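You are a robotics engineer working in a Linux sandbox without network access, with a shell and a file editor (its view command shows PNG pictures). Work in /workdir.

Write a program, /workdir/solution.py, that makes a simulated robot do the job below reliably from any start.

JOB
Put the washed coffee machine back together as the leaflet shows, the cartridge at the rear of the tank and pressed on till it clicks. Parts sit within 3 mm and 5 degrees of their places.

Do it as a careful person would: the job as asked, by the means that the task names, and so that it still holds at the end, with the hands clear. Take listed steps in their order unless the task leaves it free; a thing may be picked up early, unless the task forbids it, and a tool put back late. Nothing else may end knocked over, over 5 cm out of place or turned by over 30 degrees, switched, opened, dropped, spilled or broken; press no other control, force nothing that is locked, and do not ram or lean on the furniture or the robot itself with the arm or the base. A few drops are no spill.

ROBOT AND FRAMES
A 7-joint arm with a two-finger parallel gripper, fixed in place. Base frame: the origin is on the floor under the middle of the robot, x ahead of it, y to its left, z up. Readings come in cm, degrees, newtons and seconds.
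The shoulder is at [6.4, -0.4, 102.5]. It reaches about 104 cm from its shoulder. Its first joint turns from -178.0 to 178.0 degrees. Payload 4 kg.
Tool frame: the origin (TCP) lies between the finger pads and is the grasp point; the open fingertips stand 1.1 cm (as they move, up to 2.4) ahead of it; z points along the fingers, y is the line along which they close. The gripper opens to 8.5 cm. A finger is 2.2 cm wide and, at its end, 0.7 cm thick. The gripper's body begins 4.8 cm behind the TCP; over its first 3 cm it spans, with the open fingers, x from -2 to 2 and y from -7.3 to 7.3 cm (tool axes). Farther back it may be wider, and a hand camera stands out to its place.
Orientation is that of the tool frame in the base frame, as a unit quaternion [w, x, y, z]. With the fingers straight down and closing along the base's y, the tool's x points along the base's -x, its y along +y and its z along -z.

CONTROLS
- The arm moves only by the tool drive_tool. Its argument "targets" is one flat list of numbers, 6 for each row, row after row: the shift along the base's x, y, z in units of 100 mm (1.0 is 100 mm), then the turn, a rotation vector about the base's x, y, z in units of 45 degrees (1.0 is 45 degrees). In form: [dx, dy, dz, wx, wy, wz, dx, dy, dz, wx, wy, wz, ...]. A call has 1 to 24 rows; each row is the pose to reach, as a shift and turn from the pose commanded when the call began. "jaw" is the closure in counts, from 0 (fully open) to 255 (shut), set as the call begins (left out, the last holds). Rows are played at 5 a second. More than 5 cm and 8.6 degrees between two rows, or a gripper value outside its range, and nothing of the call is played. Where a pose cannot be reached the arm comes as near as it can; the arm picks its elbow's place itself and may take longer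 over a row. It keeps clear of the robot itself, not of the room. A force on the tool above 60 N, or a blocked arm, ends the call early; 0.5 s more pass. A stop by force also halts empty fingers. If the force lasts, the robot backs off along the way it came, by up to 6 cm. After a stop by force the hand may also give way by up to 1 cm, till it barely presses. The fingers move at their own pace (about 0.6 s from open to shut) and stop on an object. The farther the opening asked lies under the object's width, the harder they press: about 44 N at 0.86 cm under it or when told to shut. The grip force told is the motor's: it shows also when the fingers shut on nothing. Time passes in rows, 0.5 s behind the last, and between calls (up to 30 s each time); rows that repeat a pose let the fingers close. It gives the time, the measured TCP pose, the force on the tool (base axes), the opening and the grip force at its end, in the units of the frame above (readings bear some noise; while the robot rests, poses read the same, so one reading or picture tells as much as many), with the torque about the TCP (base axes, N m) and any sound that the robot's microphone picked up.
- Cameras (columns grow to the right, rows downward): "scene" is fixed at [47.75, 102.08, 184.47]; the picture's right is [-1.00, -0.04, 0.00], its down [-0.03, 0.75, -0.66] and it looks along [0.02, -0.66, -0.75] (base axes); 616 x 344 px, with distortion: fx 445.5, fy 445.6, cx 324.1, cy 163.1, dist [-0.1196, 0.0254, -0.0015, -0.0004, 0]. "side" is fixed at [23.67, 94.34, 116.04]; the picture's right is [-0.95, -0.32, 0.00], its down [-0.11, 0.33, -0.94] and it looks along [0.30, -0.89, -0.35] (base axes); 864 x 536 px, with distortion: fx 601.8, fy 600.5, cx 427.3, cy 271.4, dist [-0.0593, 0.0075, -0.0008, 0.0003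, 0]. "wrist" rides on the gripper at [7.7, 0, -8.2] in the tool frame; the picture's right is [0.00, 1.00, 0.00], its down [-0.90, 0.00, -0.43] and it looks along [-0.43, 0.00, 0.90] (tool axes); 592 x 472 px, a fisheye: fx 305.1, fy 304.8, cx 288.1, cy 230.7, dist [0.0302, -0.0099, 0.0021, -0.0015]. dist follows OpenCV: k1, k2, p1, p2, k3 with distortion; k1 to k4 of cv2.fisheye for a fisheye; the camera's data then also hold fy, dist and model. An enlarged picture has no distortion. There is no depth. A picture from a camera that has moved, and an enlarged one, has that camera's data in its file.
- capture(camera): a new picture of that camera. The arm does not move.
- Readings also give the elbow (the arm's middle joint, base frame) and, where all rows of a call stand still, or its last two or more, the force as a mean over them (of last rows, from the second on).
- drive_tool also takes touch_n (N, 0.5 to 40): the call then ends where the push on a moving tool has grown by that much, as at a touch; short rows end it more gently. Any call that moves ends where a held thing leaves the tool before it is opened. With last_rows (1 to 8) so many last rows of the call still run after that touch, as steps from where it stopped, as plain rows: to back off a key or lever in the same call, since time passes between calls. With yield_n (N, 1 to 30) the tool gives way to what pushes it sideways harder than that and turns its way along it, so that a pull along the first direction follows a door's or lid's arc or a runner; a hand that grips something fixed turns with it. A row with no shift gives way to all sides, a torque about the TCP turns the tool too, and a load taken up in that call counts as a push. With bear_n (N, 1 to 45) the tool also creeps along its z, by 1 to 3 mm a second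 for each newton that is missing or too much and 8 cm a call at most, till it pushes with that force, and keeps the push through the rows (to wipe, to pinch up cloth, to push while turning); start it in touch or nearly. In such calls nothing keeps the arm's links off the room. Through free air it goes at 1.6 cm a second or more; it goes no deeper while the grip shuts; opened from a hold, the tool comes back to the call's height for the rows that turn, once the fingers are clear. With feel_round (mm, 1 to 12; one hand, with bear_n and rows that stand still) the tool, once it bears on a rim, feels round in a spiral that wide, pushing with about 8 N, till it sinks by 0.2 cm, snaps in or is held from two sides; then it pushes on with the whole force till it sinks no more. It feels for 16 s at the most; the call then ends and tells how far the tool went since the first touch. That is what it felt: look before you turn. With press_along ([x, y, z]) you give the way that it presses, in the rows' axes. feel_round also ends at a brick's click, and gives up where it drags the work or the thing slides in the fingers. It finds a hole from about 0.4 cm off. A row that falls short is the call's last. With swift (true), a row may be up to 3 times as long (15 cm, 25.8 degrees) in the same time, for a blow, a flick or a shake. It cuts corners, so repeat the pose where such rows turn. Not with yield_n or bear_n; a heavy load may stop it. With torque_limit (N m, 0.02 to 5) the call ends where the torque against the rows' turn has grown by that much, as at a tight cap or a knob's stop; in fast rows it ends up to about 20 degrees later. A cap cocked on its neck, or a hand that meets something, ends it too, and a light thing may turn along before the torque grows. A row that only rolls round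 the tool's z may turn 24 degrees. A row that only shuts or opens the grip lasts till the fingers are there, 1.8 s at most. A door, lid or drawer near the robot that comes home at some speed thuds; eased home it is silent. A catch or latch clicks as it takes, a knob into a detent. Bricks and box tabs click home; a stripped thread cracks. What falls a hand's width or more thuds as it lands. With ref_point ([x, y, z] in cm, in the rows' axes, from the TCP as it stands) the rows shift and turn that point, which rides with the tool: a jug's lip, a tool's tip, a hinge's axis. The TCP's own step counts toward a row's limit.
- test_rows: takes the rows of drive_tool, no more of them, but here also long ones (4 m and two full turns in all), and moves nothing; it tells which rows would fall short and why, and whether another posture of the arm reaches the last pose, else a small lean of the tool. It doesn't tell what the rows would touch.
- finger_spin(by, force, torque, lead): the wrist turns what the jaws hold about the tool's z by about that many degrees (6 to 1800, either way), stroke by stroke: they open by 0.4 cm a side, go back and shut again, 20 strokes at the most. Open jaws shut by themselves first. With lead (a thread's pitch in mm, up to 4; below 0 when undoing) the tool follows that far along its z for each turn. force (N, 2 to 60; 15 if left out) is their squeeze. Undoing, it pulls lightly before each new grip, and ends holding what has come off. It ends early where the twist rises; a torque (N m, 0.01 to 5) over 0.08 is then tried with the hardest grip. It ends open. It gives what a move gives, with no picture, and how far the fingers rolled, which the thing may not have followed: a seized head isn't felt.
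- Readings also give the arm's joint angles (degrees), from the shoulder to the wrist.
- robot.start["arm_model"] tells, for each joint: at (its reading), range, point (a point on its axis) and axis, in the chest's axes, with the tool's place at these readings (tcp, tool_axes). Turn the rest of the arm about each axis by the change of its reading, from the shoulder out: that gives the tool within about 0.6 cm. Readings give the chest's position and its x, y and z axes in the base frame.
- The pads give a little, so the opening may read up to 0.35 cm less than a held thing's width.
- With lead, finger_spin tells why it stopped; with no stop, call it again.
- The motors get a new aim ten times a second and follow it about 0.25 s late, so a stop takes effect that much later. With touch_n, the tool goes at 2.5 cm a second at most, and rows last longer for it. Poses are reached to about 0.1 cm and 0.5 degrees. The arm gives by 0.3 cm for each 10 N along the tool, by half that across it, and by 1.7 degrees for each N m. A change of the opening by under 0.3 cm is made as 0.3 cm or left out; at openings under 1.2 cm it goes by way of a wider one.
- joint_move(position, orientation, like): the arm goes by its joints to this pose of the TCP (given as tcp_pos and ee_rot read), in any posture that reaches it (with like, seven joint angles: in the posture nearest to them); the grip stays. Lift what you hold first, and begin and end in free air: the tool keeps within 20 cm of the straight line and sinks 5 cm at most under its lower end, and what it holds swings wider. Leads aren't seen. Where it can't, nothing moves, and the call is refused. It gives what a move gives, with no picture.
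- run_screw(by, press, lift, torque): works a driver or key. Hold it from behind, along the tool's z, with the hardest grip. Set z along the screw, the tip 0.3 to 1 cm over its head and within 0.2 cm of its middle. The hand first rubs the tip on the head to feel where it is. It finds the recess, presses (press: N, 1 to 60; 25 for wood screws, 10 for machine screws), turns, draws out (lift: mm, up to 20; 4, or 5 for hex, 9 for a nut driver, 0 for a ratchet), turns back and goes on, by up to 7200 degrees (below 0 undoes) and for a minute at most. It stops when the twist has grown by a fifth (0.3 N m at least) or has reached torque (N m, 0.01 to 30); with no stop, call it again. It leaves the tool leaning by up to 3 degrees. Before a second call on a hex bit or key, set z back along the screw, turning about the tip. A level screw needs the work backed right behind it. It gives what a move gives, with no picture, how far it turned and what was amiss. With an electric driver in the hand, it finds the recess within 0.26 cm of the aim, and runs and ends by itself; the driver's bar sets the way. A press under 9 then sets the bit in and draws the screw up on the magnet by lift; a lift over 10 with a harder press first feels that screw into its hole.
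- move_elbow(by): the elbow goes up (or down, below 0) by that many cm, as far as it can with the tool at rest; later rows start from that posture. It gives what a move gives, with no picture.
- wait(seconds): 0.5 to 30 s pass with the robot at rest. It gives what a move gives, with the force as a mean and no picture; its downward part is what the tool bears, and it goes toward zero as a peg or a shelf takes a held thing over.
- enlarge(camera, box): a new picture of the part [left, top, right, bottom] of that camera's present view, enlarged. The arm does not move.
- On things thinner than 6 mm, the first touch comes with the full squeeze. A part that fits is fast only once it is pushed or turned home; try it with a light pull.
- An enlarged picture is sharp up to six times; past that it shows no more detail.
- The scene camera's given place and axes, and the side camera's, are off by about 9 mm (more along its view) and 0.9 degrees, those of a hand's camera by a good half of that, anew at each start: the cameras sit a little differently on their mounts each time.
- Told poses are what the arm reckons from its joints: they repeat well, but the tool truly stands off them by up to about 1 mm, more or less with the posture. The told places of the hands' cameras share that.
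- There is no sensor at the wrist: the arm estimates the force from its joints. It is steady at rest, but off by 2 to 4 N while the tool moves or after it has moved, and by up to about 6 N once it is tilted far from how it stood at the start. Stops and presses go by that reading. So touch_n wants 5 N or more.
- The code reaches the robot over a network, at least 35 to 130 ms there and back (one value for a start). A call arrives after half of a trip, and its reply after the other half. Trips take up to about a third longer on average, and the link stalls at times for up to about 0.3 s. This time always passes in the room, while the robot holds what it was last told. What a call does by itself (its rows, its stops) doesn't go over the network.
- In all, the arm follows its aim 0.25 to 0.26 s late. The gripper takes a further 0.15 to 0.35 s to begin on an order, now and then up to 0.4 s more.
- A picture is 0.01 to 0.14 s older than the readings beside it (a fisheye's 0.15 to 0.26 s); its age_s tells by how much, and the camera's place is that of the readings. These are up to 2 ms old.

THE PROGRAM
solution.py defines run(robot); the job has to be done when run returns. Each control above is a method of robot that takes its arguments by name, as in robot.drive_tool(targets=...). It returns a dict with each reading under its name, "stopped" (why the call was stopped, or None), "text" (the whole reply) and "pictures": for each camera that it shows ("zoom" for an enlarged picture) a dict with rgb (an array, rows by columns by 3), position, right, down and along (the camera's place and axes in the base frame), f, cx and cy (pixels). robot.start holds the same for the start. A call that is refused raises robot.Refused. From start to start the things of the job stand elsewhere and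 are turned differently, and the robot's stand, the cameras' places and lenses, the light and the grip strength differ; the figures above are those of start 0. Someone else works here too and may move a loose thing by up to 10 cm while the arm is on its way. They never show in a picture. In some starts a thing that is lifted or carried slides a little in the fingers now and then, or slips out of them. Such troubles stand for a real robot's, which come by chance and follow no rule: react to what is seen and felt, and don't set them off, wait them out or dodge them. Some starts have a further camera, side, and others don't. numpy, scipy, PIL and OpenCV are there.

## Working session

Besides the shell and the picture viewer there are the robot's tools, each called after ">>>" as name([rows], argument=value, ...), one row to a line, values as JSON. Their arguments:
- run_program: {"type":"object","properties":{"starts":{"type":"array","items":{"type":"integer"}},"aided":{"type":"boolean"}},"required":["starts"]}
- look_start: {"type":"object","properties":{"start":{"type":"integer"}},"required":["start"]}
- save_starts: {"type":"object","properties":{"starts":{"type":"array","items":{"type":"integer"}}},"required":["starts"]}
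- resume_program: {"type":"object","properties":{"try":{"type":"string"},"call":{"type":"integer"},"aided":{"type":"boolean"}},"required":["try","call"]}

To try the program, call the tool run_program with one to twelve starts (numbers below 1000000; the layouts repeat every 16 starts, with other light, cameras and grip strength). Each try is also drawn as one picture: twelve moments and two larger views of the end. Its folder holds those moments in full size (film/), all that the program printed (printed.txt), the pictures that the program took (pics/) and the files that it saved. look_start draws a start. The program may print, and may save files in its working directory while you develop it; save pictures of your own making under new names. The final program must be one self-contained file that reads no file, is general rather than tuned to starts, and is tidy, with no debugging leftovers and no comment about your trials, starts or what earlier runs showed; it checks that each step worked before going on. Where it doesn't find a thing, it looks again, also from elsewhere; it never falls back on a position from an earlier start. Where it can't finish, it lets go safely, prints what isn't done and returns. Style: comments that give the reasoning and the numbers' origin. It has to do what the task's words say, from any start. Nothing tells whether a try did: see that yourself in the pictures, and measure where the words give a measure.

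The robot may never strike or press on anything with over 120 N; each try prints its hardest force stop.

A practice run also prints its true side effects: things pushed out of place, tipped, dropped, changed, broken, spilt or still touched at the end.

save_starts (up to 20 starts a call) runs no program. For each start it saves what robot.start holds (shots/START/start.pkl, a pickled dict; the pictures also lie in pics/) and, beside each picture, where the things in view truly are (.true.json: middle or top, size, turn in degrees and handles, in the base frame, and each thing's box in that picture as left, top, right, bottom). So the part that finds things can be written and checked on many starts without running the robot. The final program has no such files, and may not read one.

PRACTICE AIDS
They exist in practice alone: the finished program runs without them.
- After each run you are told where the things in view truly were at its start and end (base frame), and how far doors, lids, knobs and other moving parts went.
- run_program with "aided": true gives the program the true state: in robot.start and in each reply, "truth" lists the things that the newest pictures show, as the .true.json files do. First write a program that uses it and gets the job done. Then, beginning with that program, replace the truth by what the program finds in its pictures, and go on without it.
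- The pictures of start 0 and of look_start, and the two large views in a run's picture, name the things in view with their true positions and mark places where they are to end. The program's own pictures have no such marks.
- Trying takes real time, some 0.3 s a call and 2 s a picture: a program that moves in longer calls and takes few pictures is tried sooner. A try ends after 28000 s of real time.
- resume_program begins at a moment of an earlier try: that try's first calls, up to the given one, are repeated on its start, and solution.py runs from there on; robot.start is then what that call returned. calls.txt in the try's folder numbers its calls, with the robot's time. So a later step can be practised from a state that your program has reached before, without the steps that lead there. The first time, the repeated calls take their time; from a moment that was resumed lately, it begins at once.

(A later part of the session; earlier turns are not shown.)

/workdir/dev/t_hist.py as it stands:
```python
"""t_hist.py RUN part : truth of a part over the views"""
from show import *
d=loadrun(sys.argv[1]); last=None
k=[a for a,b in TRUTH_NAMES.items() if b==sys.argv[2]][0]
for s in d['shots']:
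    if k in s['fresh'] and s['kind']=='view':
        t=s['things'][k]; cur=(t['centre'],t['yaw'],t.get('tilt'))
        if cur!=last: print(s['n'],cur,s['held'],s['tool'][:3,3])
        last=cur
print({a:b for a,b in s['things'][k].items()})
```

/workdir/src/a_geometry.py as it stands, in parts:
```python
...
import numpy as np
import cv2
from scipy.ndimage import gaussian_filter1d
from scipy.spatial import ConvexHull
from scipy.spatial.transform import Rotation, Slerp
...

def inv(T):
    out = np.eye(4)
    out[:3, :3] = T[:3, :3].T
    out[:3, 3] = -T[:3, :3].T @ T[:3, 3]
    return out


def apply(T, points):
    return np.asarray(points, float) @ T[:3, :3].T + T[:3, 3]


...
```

```bash
cd /workdir && python3 - <<'E'
p='src/a_geometry.py'; s=open(p).read()
a=s.index('def inv(T):'); b=s.index('def apply(T')
s=s[:a]+s[b:]
s=s.replace("import cv2\n","import cv2\nfrom numpy.linalg import inv\n")
open(p,'w').write(s)
E
W=200 ./lg 015_start13 95 175 'fit |travel|view|< refit |> '
```

```text
[ 96 209.8] . drive 3 {'touch_n': 12.0} [ 51.19 -37.57 88.4 ] F [ 0.7 2.3 -1.7] w 2.45 q [-34 45 0 71 11 64 -90] 
[ 98 213.0] . drive 12 {'touch_n': 7.0} [ 50.77 -38.16 84.99] F [ 0.4 0.9 -1.8] w 2.45 q [-35 47 1 73 11 59 -90] 
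[ 100 215.9] . drive 10 {'touch_n': 7.0} [ 50.64 -38.57 82.45] F [-0.2 3.3 -2.3] w 2.45 q [-35 49 1 74 11 57 -90] 
[ 101 217.8] . drive 5 {'jaw': 252} [ 50.63 -38.57 82.45] F [-0.25 3.21 -2.34] w 1.28 q [-35 49 1 74 11 57 -90] 
[ 102 219.2] . drive 4 [ 50.6 -38.58 83.69] F [-0.4 2. -0.8] w 1.28 q [-35 48 1 73 10 58 -90] 
[ 103 219.2] < refit_held 0.6478176607217496 cartridge: d[-0.05 -0.16 -0.04] yaw 0.0 tilt 0.3/1 (0.2s)
[ 103 219.2] < take cartridge: d[-0.05 -0.16 -0.04] yaw 0.0 tilt 0.3/1; machine: d[ 0.14 -0.07 -0.04] yaw 0.3 tilt 0.0/0 (1.2s)
[ 103 219.2] < next_step machine[10 c1.3] grips [-0.33 0.01 6.07]a90w1.3/c0.0 (0.1s)
[ 104 221.6] . drive 7 [ 50.64 -38.55 106.05] F [ 0.2 1.9 -0.6] w 1.28 q [-35 40 1 47 9 93 -84] 
[ 105 226.2] . joint 0 [ 70.38 8.94 106.07] F [-0.1 2. -1.5] w 1.28 q [ 8 43 -2 42 3 86 -9] 
[ 107 227.7] . drive 3 {'touch_n': 12.0} [ 70.27 8.87 104.69] F [ 0.8 -1.7 0. ] w 1.28 q [ 8 42 -2 46 3 83 -10] 
[ 108 227.7] < refit_held 0.7136419360657261 cartridge: d[ 0.22 -0.05 0.17] yaw 0.0 tilt 0.4/0 (0.0s)
[ 108 227.7] < settle 0 tank: d[ 0.05 0.05 -0.04] yaw 0.0 tilt 0.0/0 (0.1s)
[ 108 227.7] < line_up None cartridge: d[ 0.22 -0.05 0.17] yaw 0.0 tilt 0.4/0; tank: d[ 0.05 0.05 -0.04] yaw 0.0 tilt 0.0/0 (0.3s)
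[ 109 229.3] . drive 3 [ 70.23 8.93 104.49] F [-1.7 0.7 0.3] w 1.28 q [ 8 42 -2 46 3 82 -9] 
[ 110 234.6] . drive 24 {'touch_n': 7.0} [70.13 8.98 98.75] F [-0.6 1.2 -0.5] w 1.28 q [ 8 42 0 56 1 72 -9] 
[ 111 239.1] . drive 24 {'touch_n': 7.0} [70.23 8.92 94.74] F [-2.8 1.7 0.6] w 1.28 q [ 8 44 0 60 1 66 -9] TOUCH@19
[ 111 239.1] < lower 0 (0.0s)
[ 112 241.2] . drive 8 {'bear_n': 12, 'press_along': [0, 0, -1]} [70.22 8.93 94.74] F [-5.24 1.5 9.84] w 1.28 q [ 8 44 0 61 2 66 -9] 
[ 113 243.4] . drive 8 {'bear_n': 17, 'press_along': [0, 0, -1]} [70.23 8.95 94.73] F [-6.87 1.24 15.9 ] w 1.28 q [ 8 44 0 61 2 65 -9] 
[ 114 245.6] . drive 8 {'bear_n': 22, 'press_along': [0, 0, -1]} [70.24 8.94 94.73] F [-8.55 0.95 20.95] w 1.28 q [ 8 43 0 61 2 65 -9] 
[ 115 247.7] . drive 8 {'bear_n': 27, 'press_along': [0, 0, -1]} [70.32 8.92 94.73] F [-9.23 0.11 25.64] w 1.28 q [ 8 43 0 62 2 64 -9] 
[ 116 254.6] . drive 8 {'bear_n': 33, 'press_along': [0, 0, -1], 'feel_round': 4} [70.63 8.72 94.3 ] F [-2.12 1.36 10.51] w 1.28 q [ 8 42 0 65 1 59 -8] stopped in row 8: it sank and bears again, or is
[ 117 256.8] . drive 8 {'bear_n': 39, 'press_along': [0, 0, -1]} [71. 8.73 93.78] F [-6.02 0.66 24.61] w 1.28 q [ 8 42 0 67 1 56 -9] [('heard', 'snap')]
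[ 118 258.9] . drive 8 {'bear_n': 5, 'press_along': [0, 0, -1]} [70.95 8.74 93.8 ] F [-0.59 1.96 10.68] w 1.28 q [ 8 42 0 67 1 57 -9] 
[ 118 258.9] < press True (0.0s)
[ 119 258.9] < settle 0.6064682440713429 cartridge: d[-0.17 0.05 -0.16] yaw 0.0 tilt 5.3/5 (0.2s)
[ 120 260.8] . drive 5 {'touch_n': 12.0} [70.32 8.75 93.78] F [ 4. -0.3 3.2] w 1.28 q [ 8 41 0 69 1 56 -9] 
[ 121 260.8] < settle 0.5935073114647306 cartridge: d[-0.05 0.07 -0.14] yaw 0.0 tilt 1.1/1 (0.2s)
[ 122 262.2] . drive 3 {'touch_n': 12.0} [70.3 8.79 93.78] F [ 3.5 -1.3 3.7] w 1.28 q [ 8 41 0 69 1 56 -9] 
[ 123 262.2] < settle 0.5881644785548853 cartridge: d[-0.06 0.09 -0.14] yaw 0.0 tilt 0.8/1 (0.2s)
[ 124 264.8] . drive 5 {'jaw': 195} [70.29 8.79 93.89] F [-1.39 2.45 1.2 ] w 2.03 q [ 8 41 0 69 2 56 -9] 
[ 125 266.6] . drive 6 [69.12 9.02 96.21] F [-0.9 2.5 0.2] w 2.03 q [ 8 39 -1 68 1 60 -9] 
[ 125 266.6] < put cartridge: d[-0.06 0.09 -0.14] yaw 0.0 tilt 0.8/1; machine: d[ 0.09 -0.06 -0.04] yaw 0.5 tilt 0.0/0 (1.3s)
[ 126 266.6] < settle 0 cartridge: d[-0.06 0.09 -0.14] yaw 0.0 tilt 0.8/1 (0.2s)
[ 126 266.6] < measure (np.float64(0.6478004915657629), np.False_) cartridge: d[0.23 0.03 0.05] yaw 0.0 tilt 1.9/1 (0.4s)
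[ 127 269.0] . joint 0 [ 64.4 7.63 110.52] F [-1.2 2.1 -0.4] w 2.03 q [ 7 31 0 56 -1 82 3] 
[ 128 271.2] . drive 5 {'jaw': 0} [ 64.41 7.63 110.47] F [-1.71 2.59 -0.32] w 8.51 q [ 7 31 0 56 -1 82 3] 
[ 129 271.9] . drive 1 {'touch_n': 12.0} [ 64.41 7.74 110.59] F [-0.6 1.9 -0.7] w 8.51 q [ 7 30 0 56 0 82 3] 
[ 131 274.7] . joint 0 [ 60.78 3.78 107.91] F [-1.4 1.1 -1.2] w 8.51 q [-11 17 2 92 -39 54 -23] 
[ 132 275.5] . drive 1 {'touch_n': 12.0} [ 60.85 3.75 107.91] F [-1.3 1. -0.4] w 8.51 q [-11 17 2 92 -38 54 -22] 
[ 134 278.2] . joint 0 [ 58.44 9.07 103.65] F [-1.2 -0.2 1.4] w 8.51 q [ 9 22 0 81 -2 64 6] 
[ 135 280.7] . joint 0 [ 62.6 13.13 109.32] F [ 1.6 1.9 -2.7] w 8.51 q [29 28 -1 71 34 74 36] 
[ 136 281.5] . drive 1 {'touch_n': 12.0} [ 62.64 13.09 109.07] F [ 1.8 2.1 -4.9] w 8.51 q [29 28 -1 71 34 74 36] 
[ 137 281.5] < settle 0 cartridge: d[0.2 0.08 0.05] yaw 0.0 tilt 1.9/1 (0.3s)
[ 137 281.5] < measure (np.float64(0.6244550637273628), np.False_) cartridge: d[0.14 0.13 0.02] yaw 0.0 tilt 1.9/1 (0.8s)
[ 137 281.5] < sits False cartridge: d[0.14 0.13 0.02] yaw 0.0 tilt 1.9/1 (3.2s)
[ 137 281.5] PRINT The cartridge doesn't sit well and is set right.
[ 137 281.5] < next_step machine[19 c1.3] machine[20 c1.1] grips [-0.44 0. 6.88]a90w1.3/c0.1 (1.2s)
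[ 138 292.0] . joint 0 [69.69 9.95 97.52] F [ 0.6 4.4 -1.7] w 8.51 q [ 18 45 3 56 17 74 -81] 
[ 139 294.3] . drive 5 {'jaw': 198} [69.69 9.96 97.51] F [ 0.63 4.46 -1.72] w 1.87 q [ 18 45 3 56 17 74 -81] 
[ 141 295.3] . drive 1 {'touch_n': 12.0} [69.68 9.94 97.49] F [-1. 1.1 0.3] w 1.87 q [ 19 45 3 55 17 74 -81] 
[ 143 297.0] . drive 5 {'touch_n': 7.0} [69.91 9.72 97.26] F [-0.2 2.5 -1.1] w 1.87 q [ 19 45 3 55 17 74 -81] 
[ 145 299.7] . drive 10 {'touch_n': 7.0} [70.28 8.87 94.95] F [ 0. 1.3 -2.3] w 1.87 q [ 17 46 2 58 19 71 -82] 
[ 146 301.7] . drive 5 {'jaw': 252} [70.3 8.91 94.97] F [ 0.28 1.99 -2.14] w 1.28 q [ 17 46 2 57 19 71 -82] 
[ 147 301.7] < settle 0.6121918351416535 cartridge: d[-0.09 0.01 -0.14] yaw 0.0 tilt 1.6/2 (0.2s)
[ 148 303.1] . drive 3 {'touch_n': 12.0} [70.17 9.09 94.99] F [ 1.5 0.4 -0.4] w 1.28 q [ 18 46 2 58 19 71 -82] 
[ 149 303.1] < settle 0.6159035874894444 cartridge: d[-0.07 -0. -0.14] yaw 0.0 tilt 0.1/2 (0.2s)
[ 150 305.4] . drive 5 {'jaw': 195} [70.16 9.09 94.98] F [ 0. 0.6 -0.68] w 2.03 q [ 18 46 2 58 19 71 -82] 
[ 151 307.1] . drive 6 [69.56 9.95 97.78] F [-0.6 -0.1 -2.4] w 2.03 q [ 18 45 2 56 18 75 -82] 
[ 152 307.1] < settle 0 cartridge: d[-0.27 -0. -0.14] yaw 0.0 tilt 0.1/2 (0.2s)
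[ 152 307.1] < measure (np.float64(0.7578346194042533), np.False_) cartridge: d[ 0.07 -0.08 0.27] yaw 0.0 tilt 1.9/2 (0.2s)
[ 153 312.4] . joint 0 [ 64.44 7.75 110.56] F [-1.3 1. -1.7] w 2.03 q [ 7 31 -1 55 0 83 3] 
[ 154 314.8] . drive 5 {'jaw': 0} [ 64.45 7.75 110.54] F [-1.36 0.97 -1.6 ] w 8.51 q [ 7 31 -1 55 0 83 3] 
[ 155 315.6] . drive 1 {'touch_n': 12.0} [ 64.36 7.66 110.55] F [-0.3 1.1 -1. ] w 8.51 q [ 7 30 -1 56 0 82 2] 
[ 157 318.7] . joint 0 [ 58.97 8.61 107.37] F [ 0.3 2.4 -0.1] w 8.51 q [ 19 10 -2 104 36 37 30] 
[ 158 319.5] . drive 1 {'touch_n': 12.0} [ 58.99 8.59 107.39] F [ 0.3 3.2 -2. ] w 8.51 q [ 19 10 -2 104 35 37 31] 
[ 160 322.1] . joint 0 [ 57.12 4.41 103.57] F [-1.1 2.2 -0.5] w 8.51 q [ 4 14 -1 98 -1 46 4] 
[ 161 324.7] . joint 0 [ 60.8 3.85 107.91] F [0.3 1.4 1.7] w 8.51 q [-12 17 0 92 -38 53 -23] 
[ 162 325.5] . drive 1 {'touch_n': 12.0} [ 60.8 3.86 107.91] F [0.3 1.5 1.4] w 8.51 q [-12 17 0 92 -38 53 -23] 
[ 163 325.5] < settle 0 cartridge: d[0.07 0.02 0.27] yaw 0.0 tilt 1.9/2 (0.3s)
[ 163 325.5] < measure (np.float64(0.606388997252646), np.False_) cartridge: d[ 0.06 0.02 -0.01] yaw 0.0 tilt 1.5/2 (0.9s)
[ 163 325.5] < sits False cartridge: d[ 0.06 0.02 -0.01] yaw 0.0 tilt 1.5/2 (3.1s)
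[ 163 325.5] PRINT The cartridge doesn't sit well and is set right.
[ 163 325.5] < next_step machine[11 c1.4] machine[10 c1.1] grips [-0.35 0. 6.13]a90w1.3/c0.0 (1.2s)
[ 164 332.2] . joint 0 [69.96 8.83 96.85] F [-0.1 2.8 -0.8] w 8.51 q [ 8 42 0 61 1 67 -8] 
[ 165 334.3] . drive 5 {'jaw': 198} [69.95 8.87 96.89] F [-0.65 3.25 -1.09] w 5.8 q [ 8 42 0 61 1 66 -8] 
[ 167 335.3] . drive 1 {'touch_n': 12.0} [69.87 8.8 96.96] F [-0.1 2.9 -0.1] w 5.8 q [ 8 41 0 62 1 66 -8] 
[ 169 337.2] . drive 6 {'touch_n': 7.0} [69.89 8.73 96.96] F [-1.6 5.2 5.3] w 5.8 q [ 8 40 0 64 1 63 -8] 
[ 170 338.4] . drive 3 [69.89 8.68 96.98] F [0.7 5.6 4.8] w 5.8 q [ 8 40 0 64 0 63 -8] 
[ 170 338.4] PRINT Trying again: the fingers met something 0.5 cm short of the cartridge.
[ 171 340.9] . joint 0 [ 61.24 -0.7 118.81] F [-0.6 0.8 -3. ] w 5.76 q [-2 27 0 46 -2 96 12] 
[ 172 343.0] . drive 5 {'jaw': 0} [ 61.26 -0.68 118.8 ] F [ 0.12 1.94 -1.19] w 8.51 q [-2 27 0 46 -2 96 11] [('heard', 'thud')]
[ 172 343.0] PRINT HEARD 172 thud None
[ 173 343.8] . drive 1 {'touch_n': 12.0} [ 61.21 -0.79 118.87] F [-2.4 -0.8 -1.4] w 8.51 q [-2 27 0 46 -3 96 12] 
[ 174 343.8] < find_in_holder False machine: d[ 0.08 0.03 -0.04] yaw -0.6 tilt 0.0/0 (0.0s)
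[ 174 343.8] < find True machine: d[-0.01 0.14 -0.29] yaw 0.2 tilt 0.0/0 (0.4s)
[ 175 346.8] . joint 0 [ 45.1 19.75 112.54] F [-0.9 0.8 1.9] w 8.51 q [25 8 -1 84 -1 76 4] 
```

```bash
cd /workdir && W=190 ./lg 015_start0 606 650 'fit |travel|view|> '; echo; W=190 ./lg 015_start1 585 614 'fit |travel|view|> '
```

```text
[ 606 1232.5] < settle 0.7569449914732561 scoop: d[-0.07 0. 0.14] yaw 0.8 tilt 0.4/0 (0.0s)
[ 606 1232.5] < measure (np.float64(0.7569449914732561), np.True_) scoop: d[-0.07 0. 0.14] yaw 0.8 tilt 0.4/0 (0.1s)
[ 606 1232.5] < sits True scoop: d[-0.07 0. 0.14] yaw 0.8 tilt 0.4/0 (0.1s)
[ 607 1234.7] . drive 4 [ 59.26 3.59 103.08] F [2. 1.6 0.8] w 2.49 q [ 4 32 0 65 0 83 -103] 
[ 608 1244.4] . joint 0 [40.07 14.53 94.47] F [-0.3 -2. 1.2] w 2.49 q [ 55 16 0 124 52 54 76] 
[ 609 1247.2] . drive 5 {'jaw': 0} [40.08 14.53 94.48] F [-0.36 -1.95 1.17] w 8.51 q [ 55 16 0 124 52 54 76] 
[ 610 1249.2] . drive 3 {'touch_n': 12.0} [40.1 14.58 91.56] F [ 1.2 -0.2 3.2] w 8.51 q [ 56 20 1 126 56 50 70] 
[ 611 1249.2] < tell_ends None outlet arm: d[-0.05 0.05 0.14] yaw -0.4 tilt 0.0/0 (0.7s)
[ 611 1249.2] < next_step t[0 c0.1] machine[0 c0.0] grips [6.75 0. 0.7 ]a-90w2.0/c0.1 (0.0s)
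[ 612 1251.1] . drive 3 [40.07 14.57 97.41] F [ 0.8 -0.5 1. ] w 8.51 q [ 54 13 -1 122 49 58 82] 
[ 613 1254.4] . joint 0 [48.15 7.65 94.03] F [0.1 0.3 0. ] w 8.51 q [10 22 0 99 0 58 77] 
[ 614 1256.4] . drive 5 {'jaw': 165} [48.16 7.68 94.04] F [ 0.05 0.46 -0.18] w 3.0 q [10 22 0 99 0 58 77] 
[ 617 1263.2] . drive 5 {'touch_n': 12.0} [48.08 7.66 83.27] F [ 0.3 -1.1 1.8] w 3.0 q [ 10 32 -1 107 1 41 77] 
[ 618 1263.2] <! take Trouble('the outlet arm is not where it was')
[ 618 1263.2] PRINT Trying again: the outlet arm is not where it was.
[ 619 1265.3] . drive 5 [48.11 7.57 97.06] F [-0.9 -1. -1.9] w 3.0 q [ 9 20 -2 96 1 64 77] 
[ 620 1270.0] . joint 0 [ 42.4 6.49 110.57] F [ 0.1 -0.2 0.4] w 3.0 q [12 -1 2 97 0 72 0] 
[ 621 1272.4] . drive 5 {'jaw': 0} [ 42.39 6.55 110.6 ] F [ 0.25 -0.08 0.26] w 8.51 q [12 -1 2 97 0 72 0] 
[ 622 1273.2] . drive 1 {'touch_n': 12.0} [ 42.4 6.44 110.48] F [ 0.3 -0.4 0.2] w 8.51 q [12 -1 2 97 0 72 0] 
[ 623 1273.2] < find_in_holder False outlet arm: d[3.17 8.17 0.14] yaw -2.4 tilt 0.0/0 (0.0s)
[ 623 1273.2] < find True outlet arm: d[-0.28 -0.06 0.14] yaw 0.3 tilt 0.0/0 (0.3s)
[ 624 1279.0] . joint 0 [36.99 -9.75 92.45] F [ 1.3 1. -0.4] w 8.51 q [-55 17 2 133 -56 53 -86] 
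[ 625 1280.5] . drive 3 {'touch_n': 12.0} [37. -9.76 90.66] F [-0.2 0.7 2.2] w 8.51 q [-55 20 2 134 -59 51 -81] 
[ 626 1280.5] < tell_ends None outlet arm: d[-0.1 0.03 0.14] yaw 0.3 tilt 0.0/0 (0.5s)
[ 626 1280.5] < next_step t[0 c0.1] machine[0 c0.0] grips [6.75 0. 0.7 ]a90w2.0/c0.1 (0.0s)
[ 627 1282.1] . drive 3 [37.03 -9.71 98.45] F [1.2 1.2 2.4] w 8.51 q [-53 8 4 128 -49 62 -99] 
[ 628 1285.3] . joint 0 [45.04 -0.65 93.99] F [1.1 1.4 0.6] w 8.51 q [ -1 18 0 106 0 56 -89] 
[ 629 1287.7] . drive 5 {'jaw': 165} [44.99 -0.66 94.02] F [0.64 1.52 0.2 ] w 2.96 q [ -1 18 0 106 0 56 -89] 
[ 631 1292.9] . drive 5 {'touch_n': 12.0} [45.02 -0.63 83.25] F [ 0.3 -1.1 1.9] w 2.96 q [ -1 29 0 114 0 37 -89] 
[ 633 1296.1] . drive 12 {'touch_n': 7.0} [44.94 -0.76 79.78] F [-0.1 0. 1.6] w 2.96 q [ -2 33 0 116 -1 31 -87] 
[ 635 1298.8] . drive 10 {'touch_n': 7.0} [44.92 -0.75 77.33] F [0.2 0.1 2.7] w 2.96 q [ -1 36 1 117 -1 27 -88] 
[ 636 1300.8] . drive 5 {'jaw': 231} [44.92 -0.75 77.35] F [ 0.52 -0.08 2.7 ] w 2.2 q [ -1 36 1 117 -1 27 -88] 
[ 637 1302.2] . drive 4 [45. -0.74 78.5 ] F [ 0.8 -0.5 0.7] w 2.2 q [ 0 35 1 117 -1 29 -88] 
[ 638 1302.2] < refit_held 0.6778940234482469 outlet arm: d[ 0. -0.02 0.11] yaw -1.2 tilt 0.1/1 (0.0s)
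[ 638 1302.2] < take outlet arm: d[ 0. -0.02 0.11] yaw -1.2 tilt 0.1/1; machine: d[-0.02 0. 0.14] yaw -1.2 tilt 0.0/0 (0.9s)
[ 638 1302.2] < next_step machine[0 c0.0] grips [6.72 0. 0.77]a90w2.2/c0.0 (0.0s)
[ 639 1304.6] . drive 7 [ 44.97 -0.68 101.05] F [-1.4 -0.2 0.2] w 2.2 q [ 1 13 3 98 -1 69 -88] 
[ 640 1313.8] . joint 0 [ 64.38 2.19 101.7 ] F [-0.2 0.4 1.3] w 2.2 q [ 1 40 -2 54 1 86 79] 
[ 642 1316.4] . drive 1 {'touch_n': 12.0} [ 64.37 2.3 101.81] F [-0.1 0.3 2.1] w 2.2 q [ 1 40 -2 53 1 86 79] 
[ 643 1316.4] < refit_held 0.6530167520910535 outlet arm: d[-0.01 0.08 0.13] yaw -0.9 tilt 0.3/0 (0.0s)
[ 643 1316.4] < settle 0 pipe: d[ 0.03 -0.22 0.14] yaw 0.0 tilt 0.2/0 (0.0s)
[ 643 1316.4] < settle 0 basket lid: d[-0. -0.12 0.14] yaw 0.0 tilt 1.6/1 (0.1s)
[ 643 1316.4] < line_up None outlet arm: d[-0.01 0.08 0.13] yaw -0.9 tilt 0.3/0; pipe: d[ 0.03 -0.22 0.14] yaw 0.0 tilt 0.2/0 (1.6s)
[ 644 1319.2] . drive 3 [ 64.37 2.14 101.69] F [0.7 0.6 1.4] w 2.2 q [ 1 40 -2 54 1 85 80] 
[ 645 1322.4] . drive 15 {'touch_n': 7.0} [64.46 2.15 99.65] F [ 0. -0.4 1.3] w 2.2 q [ 0 40 -2 57 0 82 80] TOUCH@13
[ 645 1322.4] < lower 0 (0.0s)
[ 646 1324.4] . drive 5 {'jaw': 168} [64.45 2.15 99.66] F [ 0.02 -0.86 0.78] w 2.89 q [ 1 40 -2 57 1 82 80] 
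[ 647 1326.2] . drive 6 [ 64.38 2.06 102.67] F [ 0.5 -0.3 -0.8] w 2.89 q [ 1 40 -2 53 1 87 80] 
[ 647 1326.2] < put outlet arm: d[-0. -0.1 -2.46] yaw -0.6 tilt 0.0/0; machine: d[ 0. -0.12 0.14] yaw -0.9 tilt 0.0/0 (3.4s)
[ 648 1326.2] < settle 0.6911678988277217 outlet arm: d[-0.02 -1.47 0.16] yaw 1.1 tilt 0.7/1 (0.0s)
[ 648 1326.2] < measure (np.float64(0.6911678988277217), np.False_) outlet arm: d[-0.02 -1.47 0.16] yaw 1.1 tilt 0.7/1 (0.1s)
[ 649 1330.8] . joint 0 [ 58.48 1.16 114.98] F [ 1.1 -0.4 1.3] w 2.89 q [ 1 21 2 63 -3 85 11] 
[ 650 1333.1] . drive 5 {'jaw': 0} [ 58.48 1.16 114.95] F [ 1.2 -0.28 1.35] w 8.51 q [ 1 21 2 63 -3 85 11] 

[ 585 1195.9] . drive 5 {'jaw': 0} [45.74 -2.32 94.42] F [-0.41 1.01 0.1 ] w 8.52 q [-28 12 3 131 -67 40 -83] 
[ 586 1197.9] . drive 3 {'touch_n': 12.0} [45.89 -2.34 91.35] F [-0.7 1.1 -0.3] w 8.52 q [-29 17 2 134 -75 37 -72] 
[ 587 1197.9] < tell_ends None outlet arm: d[0.08 0.07 0.09] yaw -0.4 tilt 0.0/0 (0.6s)
[ 587 1197.9] < next_step t[10 c0.0] machine[10 c0.3] grips [6.61 0. 1.21]a90w2.0/c0.3 (0.0s)
[ 588 1199.7] . drive 3 [45.86 -2.3 97.38] F [-0.3 1.2 -0.3] w 8.52 q [-26 8 4 128 -60 43 -92] 
[ 589 1204.0] . joint 0 [53.58 5.94 94.07] F [-0.2 -0.2 -1.2] w 8.52 q [ 15 28 2 91 10 61 -91] 
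[ 590 1206.4] . drive 5 {'jaw': 165} [53.6 5.96 94.09] F [-0.3 0.26 -1.16] w 3.04 q [ 15 28 2 91 10 61 -91] 
[ 593 1212.1] . drive 5 {'touch_n': 12.0} [53.57 5.85 83.68] F [1. 0.7 0.3] w 3.04 q [ 16 36 4 98 11 45 -94] 
[ 595 1215.3] . drive 12 {'touch_n': 7.0} [53.89 5.45 80.07] F [ 1.8 0.3 -0.8] w 3.04 q [ 15 40 3 99 13 41 -96] 
[ 597 1218.0] . drive 10 {'touch_n': 7.0} [53.97 5.04 77.78] F [ 1.4 0.8 -1. ] w 3.04 q [ 14 43 3 100 13 37 -96] 
[ 598 1220.1] . drive 5 {'jaw': 231} [53.97 5.04 77.81] F [ 1.72 1.03 -1.09] w 2.2 q [ 14 43 3 100 13 37 -96] 
[ 599 1221.5] . drive 4 [53.94 4.99 78.96] F [ 0.6 0.4 -2.7] w 2.2 q [ 14 41 3 100 13 38 -95] 
[ 600 1221.5] < refit_held 0.6821886665534833 outlet arm: d[-0.05 0.18 -0.07] yaw 1.3 tilt 0.8/1 (0.0s)
[ 600 1221.5] < take outlet arm: d[-0.05 0.18 -0.07] yaw 1.3 tilt 0.8/1; machine: d[ 0. 0.14 -0.16] yaw -0.8 tilt 0.0/0 (2.0s)
[ 600 1221.5] < next_step machine[11 c0.3] grips [6.56 0.04 1.44]a89w2.2/c0.0 (0.0s)
[ 601 1224.1] . drive 8 [ 53.94 4.97 104.67] F [ 0.8 0.1 -2.1] w 2.2 q [ 13 23 1 78 10 78 -87] 
[ 602 1233.4] . joint 0 [ 69.07 3.9 104.49] F [ 0.3 -1.1 -3.1] w 2.2 q [ -2 48 -1 34 -10 96 82] 
[ 604 1235.8] . drive 3 {'touch_n': 12.0} [ 69.01 3.87 102.13] F [-0.1 0.5 -2. ] w 2.2 q [ -2 47 -1 40 -10 91 83] 
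[ 605 1235.8] < refit_held 0.7290325888305571 outlet arm: d[-0.11 0.07 0.17] yaw 0.2 tilt 3.8/1 (0.0s)
[ 605 1235.8] < settle 0 pipe: d[ 0.06 0. -0.16] yaw 0.0 tilt 0.1/0 (0.0s)
[ 605 1235.8] < settle 0 basket lid: d[ 0.02 -0.09 0.06] yaw 0.0 tilt 1.5/1 (0.2s)
[ 605 1235.8] < line_up None outlet arm: d[-0.11 0.07 0.17] yaw 0.2 tilt 3.8/1; pipe: d[ 0.06 0. -0.16] yaw 0.0 tilt 0.1/0 (0.7s)
[ 606 1237.7] . drive 3 [ 69.07 3.56 101.76] F [-0.4 -0.6 -2.1] w 2.2 q [ -5 48 -3 41 -13 91 86] 
[ 607 1237.7] < refit_held 0.7220172887546289 outlet arm: d[-0.04 0.04 0.41] yaw 0.8 tilt 1.2/5 (0.0s)
[ 607 1237.7] < settle 0 pipe: d[ 0.08 -0.05 -0.16] yaw 0.0 tilt 0.1/0 (0.0s)
[ 607 1237.7] < settle 0 basket lid: d[ 0.01 -0.13 0.06] yaw 0.0 tilt 1.5/1 (0.2s)
[ 607 1237.7] < line_up None outlet arm: d[-0.04 0.04 0.41] yaw 0.8 tilt 1.2/5; pipe: d[ 0.08 -0.05 -0.16] yaw 0.0 tilt 0.1/0 (0.6s)
[ 608 1239.5] . drive 3 [ 68.97 3.41 101.59] F [ 0.2 0.5 -2.9] w 2.2 q [ -6 47 -4 43 -13 89 87] 
[ 609 1242.1] . drive 15 {'touch_n': 7.0} [ 69.02 3.38 100.17] F [ 0.5 0. -1.1] w 2.2 q [ -6 47 -4 45 -13 87 87] TOUCH@10
[ 610 1252.9] . drive 8 {'bear_n': 9, 'press_along': [0, 0, -1], 'feel_round': 4} [69. 3.72 99.53] F [-0.3 -1.36 5.62] w 2.2 q [ -4 48 -3 45 -11 87 86] stopped in row 8: it sank and bears ag
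[ 610 1252.9] < lower 0 (0.0s)
[ 611 1254.9] . drive 5 {'jaw': 168} [69. 3.72 99.53] F [-0.41 -0.21 -1.41] w 2.88 q [ -4 48 -3 45 -11 87 86] 
[ 612 1256.6] . drive 6 [ 68.93 3.03 102.41] F [ 0.1 0.7 -2.9] w 2.88 q [ -5 48 -3 40 -11 92 86] 
[ 612 1256.6] < put outlet arm: d[-0.09 -0.05 -2.26] yaw 0.3 tilt 0.0/5; machine: d[-0.03 0.01 -0.16] yaw -0.4 tilt 0.0/0 (2.1s)
[ 613 1256.6] < settle 0.5833148559924158 outlet arm: d[-0.08 -1.32 -0.24] yaw -0.3 tilt 1.5/1 (0.2s)
[ 613 1256.6] < measure (np.float64(0.7098707078983781), np.False_) outlet arm: d[-0.14 -1.15 -1.03] yaw -0.3 tilt 0.6/1 (0.2s)
[ 614 1261.7] . joint 0 [ 63.31 3.01 114.59] F [ 0.8 0.9 -0.8] w 2.88 q [ 3 29 2 51 -3 89 8] 
```

```bash
cd /workdir/dev && python3 show.py 015_start0 611 618 635 643 648 659 -c 3 -s 560 2>&1 | tail -1 || true; grep -n "view" ../runs/015_start0/log.txt | awk '{print $NF}' | awk '$1>605' | tr '\n' ' '; python3 t_hist.py 015_start0 'outlet arm' | tail -20
```

```text
IndexError: list index out of range
606 611 615 616 618 623 626 630 632 634 638 641 643 648 652 655 659 662 664 666 670 672 674 680 685 688 692 695 697 698 703 706 710 review 713 716 720 3 ([48.2, 7.6, 75.2], 88.0, 0) None [ 50.04  37.09 116.82]
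618 ([45.7, 1.1, 75.2], 90.0, 0) None [48.08  7.66 83.27]
623 ([45.1, -0.7, 75.2], 90.0, 0) None [ 42.4    6.44 110.48]
638 ([45.0, -0.7, 76.4], 91.0, 1) outlet arm [45.   -0.74 78.5 ]
641 ([64.4, 2.1, 99.6], -99.0, 0) outlet arm [ 64.38   2.19 101.7 ]
643 ([64.4, 2.2, 99.7], -98.0, 0) outlet arm [ 64.37   2.3  101.81]
648 ([64.5, 2.2, 97.0], -98.0, 1) None [ 64.38   2.06 102.67]
670 ([64.6, 2.1, 99.5], -99.0, 1) outlet arm [ 64.37   0.54 101.75]
672 ([64.6, 3.6, 98.8], -98.0, 1) outlet arm [ 64.4    2.09 101.01]
674 ([64.6, 3.6, 98.7], -99.0, 1) outlet arm [ 64.32   2.06 100.96]
680 ([64.6, 4.2, 96.2], -98.0, 12) None [ 64.27   2.5  101.72]
{'name': 'outlet arm', 'centre': [64.6, 4.2, 96.2], 'size': [15.7, 2.2, 2.4], 'yaw': -98.0, 'tilt': 12, 'foot_top_z': [93.4, 99.0]}
```

```bash
cd /workdir/dev && python3 show.py 015_start0 634 643 648 655 659 672 -c 3 -s 560; cd ..;  W=190 ./lg 015_start0 647 680 'travel|view|> |\] +\. ' | head -70
```

```text
[ 647 1326.2] < put outlet arm: d[-0. -0.1 -2.46] yaw -0.6 tilt 0.0/0; machine: d[ 0. -0.12 0.14] yaw -0.9 tilt 0.0/0 (3.4s)
[ 648 1326.2] fit outlet arm sup 0.62 n 160 moved [ 0.01 -0.42 -0.06] [ 0.48 0.15 -0.5 ]
[ 648 1326.2] fit outlet arm sup 0.69 n 161 moved [ 0.08 -1.37 -0.08] [0.61 0.08 0.21]
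[ 648 1326.2] < settle 0.6911678988277217 outlet arm: d[-0.02 -1.47 0.16] yaw 1.1 tilt 0.7/1 (0.0s)
[ 648 1326.2] fit outlet arm sup 0.69 n 159 moved [-0.21 0.06 0.37] [ 1.77 -0.49 -1.05]
[ 648 1326.2] fit outlet arm sup 0.67 n 158 moved [-0.21 0.06 0.37] [ 1.67 -0.74 -1.06]
[ 648 1326.2] < measure (np.float64(0.6911678988277217), np.False_) outlet arm: d[-0.02 -1.47 0.16] yaw 1.1 tilt 0.7/1 (0.1s)
[ 659 1343.6] fit machine sup 0.50 n 4101 moved [-0.03 0.1 -0. ] [-0. 0. 0.67]
[ 659 1343.6] fit machine sup 0.50 n 4094 moved [-0.04 0.23 -0. ] [0. 0. 0.62]
[ 659 1343.6] fit machine sup 0.50 n 4101 moved [ 0.69 0.17 -0. ] [0. 0. 0.45]
[ 659 1343.6] fit machine sup 0.47 n 4114 moved [-0.63 0.14 -0. ] [ 0. 0. -0.89]
[ 659 1343.6] fit machine sup 0.41 n 4015 moved [-0.15 0.16 -0. ] [ 0. -0. 0.64]
[ 659 1343.6] fit machine sup 0.51 n 4097 moved [-0.04 -0.45 -0. ] [-0. 0. 0.56]
[ 659 1343.6] fit machine sup 0.50 n 4094 moved [-0.04 0.17 -0. ] [0. 0. 2.85]
[ 659 1343.6] fit machine sup 0.50 n 4102 moved [-0.04 0.17 -0. ] [ 0. 0. -1.65]
[ 659 1343.6] < refit 0.2943384316685871 machine: d[-0.03 -0.03 0.14] yaw -0.3 tilt 0.0/0 (6.2s)
[ 659 1343.6] fit outlet arm sup 0.66 n 478 moved [-0.09 -0.44 -0.02] [ 0.13 -0.04 0.03]
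[ 659 1343.6] fit outlet arm sup 0.53 n 466 moved [-0.05 -1.38 -0.06] [ 0.45 0.29 -1.22]
[ 659 1343.6] fit outlet arm sup 0.54 n 473 moved [-0.1 -1.36 -0.05] [ 0.33 0.17 -1.3 ]
[ 659 1343.6] fit outlet arm sup 0.61 n 470 moved [-0.07 -1.37 -0.02] [ 0.22 0.51 -0.26]
[ 659 1343.6] fit outlet arm sup 0.62 n 478 moved [-0.13 -1.4 -0.17] [ 1.44 -0.07 -0.34]
[ 659 1343.6] fit outlet arm sup 0.59 n 462 moved [ 0.12 -1.34 -0.16] [ 1.07 0.14 -0.18]
[ 659 1343.6] fit outlet arm sup 0.55 n 472 moved [ 0.21 -1.42 -0.04] [0.35 0.26 1. ]
[ 659 1343.6] fit outlet arm sup 0.58 n 467 moved [-0.14 -1.35 -0.31] [ 2.34 -0.12 -2.43]
[ 659 1343.6] < settle 0.6569307707524057 outlet arm: d[-0.25 -0.43 0.23] yaw 0.6 tilt 0.1/1 (0.4s)
[ 659 1343.6] fit outlet arm sup 0.59 n 474 moved [ 0.02 0.04 -0.16] [-1.82 1.96 -1.48]
[ 659 1343.6] fit outlet arm sup 0.56 n 473 moved [ 0.12 0.05 -0.33] [-0.9 1.94 -1.08]
[ 659 1343.6] fit outlet arm sup 0.58 n 482 moved [ 0.46 -0.05 -0.16] [-1.31 2.01 -1.31]
[ 659 1343.6] fit outlet arm sup 0.65 n 467 moved [-0.23 0.06 -0.49] [ 0.26 -0.74 -0.34]
[ 659 1343.6] fit outlet arm sup 0.63 n 466 moved [ 0.16 0.37 -0.45] [ 0.8 1.37 -0.25]
[ 659 1343.6] fit outlet arm sup 0.67 n 460 moved [ 0.27 0.22 -0.5 ] [ 0.44 1.26 -0.34]
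[ 659 1343.6] fit outlet arm sup 0.65 n 466 moved [ 0.19 0.07 -0.04] [ 0.38 1.26 -0.34]
[ 659 1343.6] fit outlet arm sup 0.59 n 477 moved [ 0.03 0.04 -0.63] [-1.92 2.12 -1.54]
[ 659 1343.6] fit outlet arm sup 0.60 n 474 moved [ 0.04 -0.05 -0.18] [ 2.37 1.57 -1.63]
[ 659 1343.6] fit outlet arm sup 0.62 n 471 moved [ 0.15 0.06 -0.41] [-3.25 2.16 -0.12]
[ 659 1343.6] fit outlet arm sup 0.64 n 473 moved [ 0.34 0.05 -0.48] [-0.36 1.51 -0.4 ]
[ 659 1343.6] fit outlet arm sup 0.66 n 472 moved [ 0.06 0.06 -0.46] [ 0.45 -0.8 -0.36]
[ 659 1343.6] fit outlet arm sup 0.58 n 475 moved [ 0.01 -0.04 -0.16] [-1.15 2.35 6.13]
[ 659 1343.6] fit outlet arm sup 0.63 n 474 moved [ 0.17 -0.05 -0.47] [ 0.68 1.24 -7.73]
[ 659 1343.6] < measure (np.float64(0.6569307707524057), np.False_) outlet arm: d[-0.25 -0.43 0.23] yaw 0.6 tilt 0.1/1 (1.3s)
[ 659 1343.6] < sits False outlet arm: d[-0.25 -0.43 0.23] yaw 0.6 tilt 0.1/1 (7.8s)
[ 659 1343.6] PRINT The outlet arm doesn't sit well and is set right.
[ 659 1343.6] < next_step machine[0 c0.0] machine[0 c0.0] grips [6.75 0. 0. ]a90w2.0/c0.0 (0.0s)
[ 662 1356.2] fit machine sup 0.57 n 873 moved [ 0.02 -0.09 -0. ] [-0. 0. -0.67]
[ 662 1356.2] fit machine sup 0.56 n 881 moved [ 0.02 -0.07 -0. ] [-0. 0. -0.7]
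[ 662 1356.2] fit machine sup 0.35 n 867 moved [ 0.3 0.06 -0. ] [-0. 0. -1.41]
[ 662 1356.2] fit machine sup 0.57 n 883 moved [-0.73 -0.08 -0. ] [-0. 0. -0.68]
[ 662 1356.2] fit machine sup 0.46 n 812 moved [-0.07 0.01 -0. ] [-0. 0. -0.64]
[ 662 1356.2] fit machine sup 0.54 n 894 moved [ 0.04 -0.62 0. ] [-0. 0. -0.84]
[ 662 1356.2] fit machine sup 0.57 n 883 moved [ 0.02 -0.08 -0. ] [-0. 0. 1.6]
[ 662 1356.2] fit machine sup 0.57 n 878 moved [ 0.02 -0.08 -0. ] [-0. 0. -2.93]
[ 662 1356.2] < refit 0.28131979386393674 machine: d[-0.01 -0.12 0.14] yaw -0.9 tilt 0.0/0 (1.9s)
[ 664 1359.0] fit outlet arm sup 0.73 n 163 moved [ 0.09 -0.03 0.66] [1.95 0.05 0.13]
[ 664 1359.0] fit outlet arm sup 0.73 n 160 moved [0.05 0.19 0.09] [ 6.11 -0.91 -0.45]
[ 664 1359.0] < refit 0.9384630894153935 outlet arm: d[-0.12 -0.55 0.89] yaw 0.1 tilt 2.1/1 (0.1s)
[ 666 1361.3] fit outlet arm sup 0.74 n 166 moved [ 0. -0.12 0.15] [0.03 0.7 0.03]
[ 666 1361.3] fit outlet arm sup 0.73 n 167 moved [ 0. -0.12 0.15] [-0.27 0.72 0.04]
[ 666 1361.3] < refit 0.2896903926058422 outlet arm: d[-0.12 -0.67 1.04] yaw 0.1 tilt 2.2/1 (0.0s)
[ 670 1367.9] fit outlet arm sup 0.63 n 144 moved [ 0.02 0. -0. ] [-0.1 0.09 -0.36]
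[ 670 1367.9] fit outlet arm sup 0.60 n 148 moved [ 0. -0.18 0.13] [-3.73 0.9 -0.31]
[ 670 1367.9] fit outlet arm sup 0.60 n 154 moved [ 0.03 -0.05 -0.14] [ 0.59 0.45 -0.97]
[ 670 1367.9] fit outlet arm sup 0.59 n 132 moved [ 0.03 0.08 -0.15] [ 4.18 -0.43 0.48]
[ 670 1367.9] fit outlet arm sup 0.51 n 170 moved [-0.01 -0.18 -0.17] [-1.46 0.48 0.14]
[ 670 1367.9] fit outlet arm sup 0.56 n 128 moved [0.02 0.01 0. ] [-3.84 0.62 0.64]
[ 670 1367.9] fit outlet arm sup 0.66 n 142 moved [-0. -0.1 0.35] [ 1.02 -0.04 -0.53]
[ 670 1367.9] fit outlet arm sup 0.61 n 156 moved [-0.03 -0.21 -0.05] [-3.12 0.51 -0.11]
[ 670 1367.9] fit outlet arm sup 0.62 n 135 moved [ 0.06 0.09 -0.07] [0.62 0.34 0.19]
[ 670 1367.9] fit outlet arm sup 0.55 n 168 moved [ 0.01 0.05 -0.04] [-0.59 0.27 -0.01]
[ 670 1367.9] fit outlet arm sup 0.60 n 129 moved [ 0.04 -0.01 0.16] [-6.63 1.34 0.68]
[ 670 1367.9] < refit_held 0.6323536812946402 outlet arm: d[-0.21 -1.46 1.05] yaw 0.2 tilt 2.1/1 (0.2s)
```

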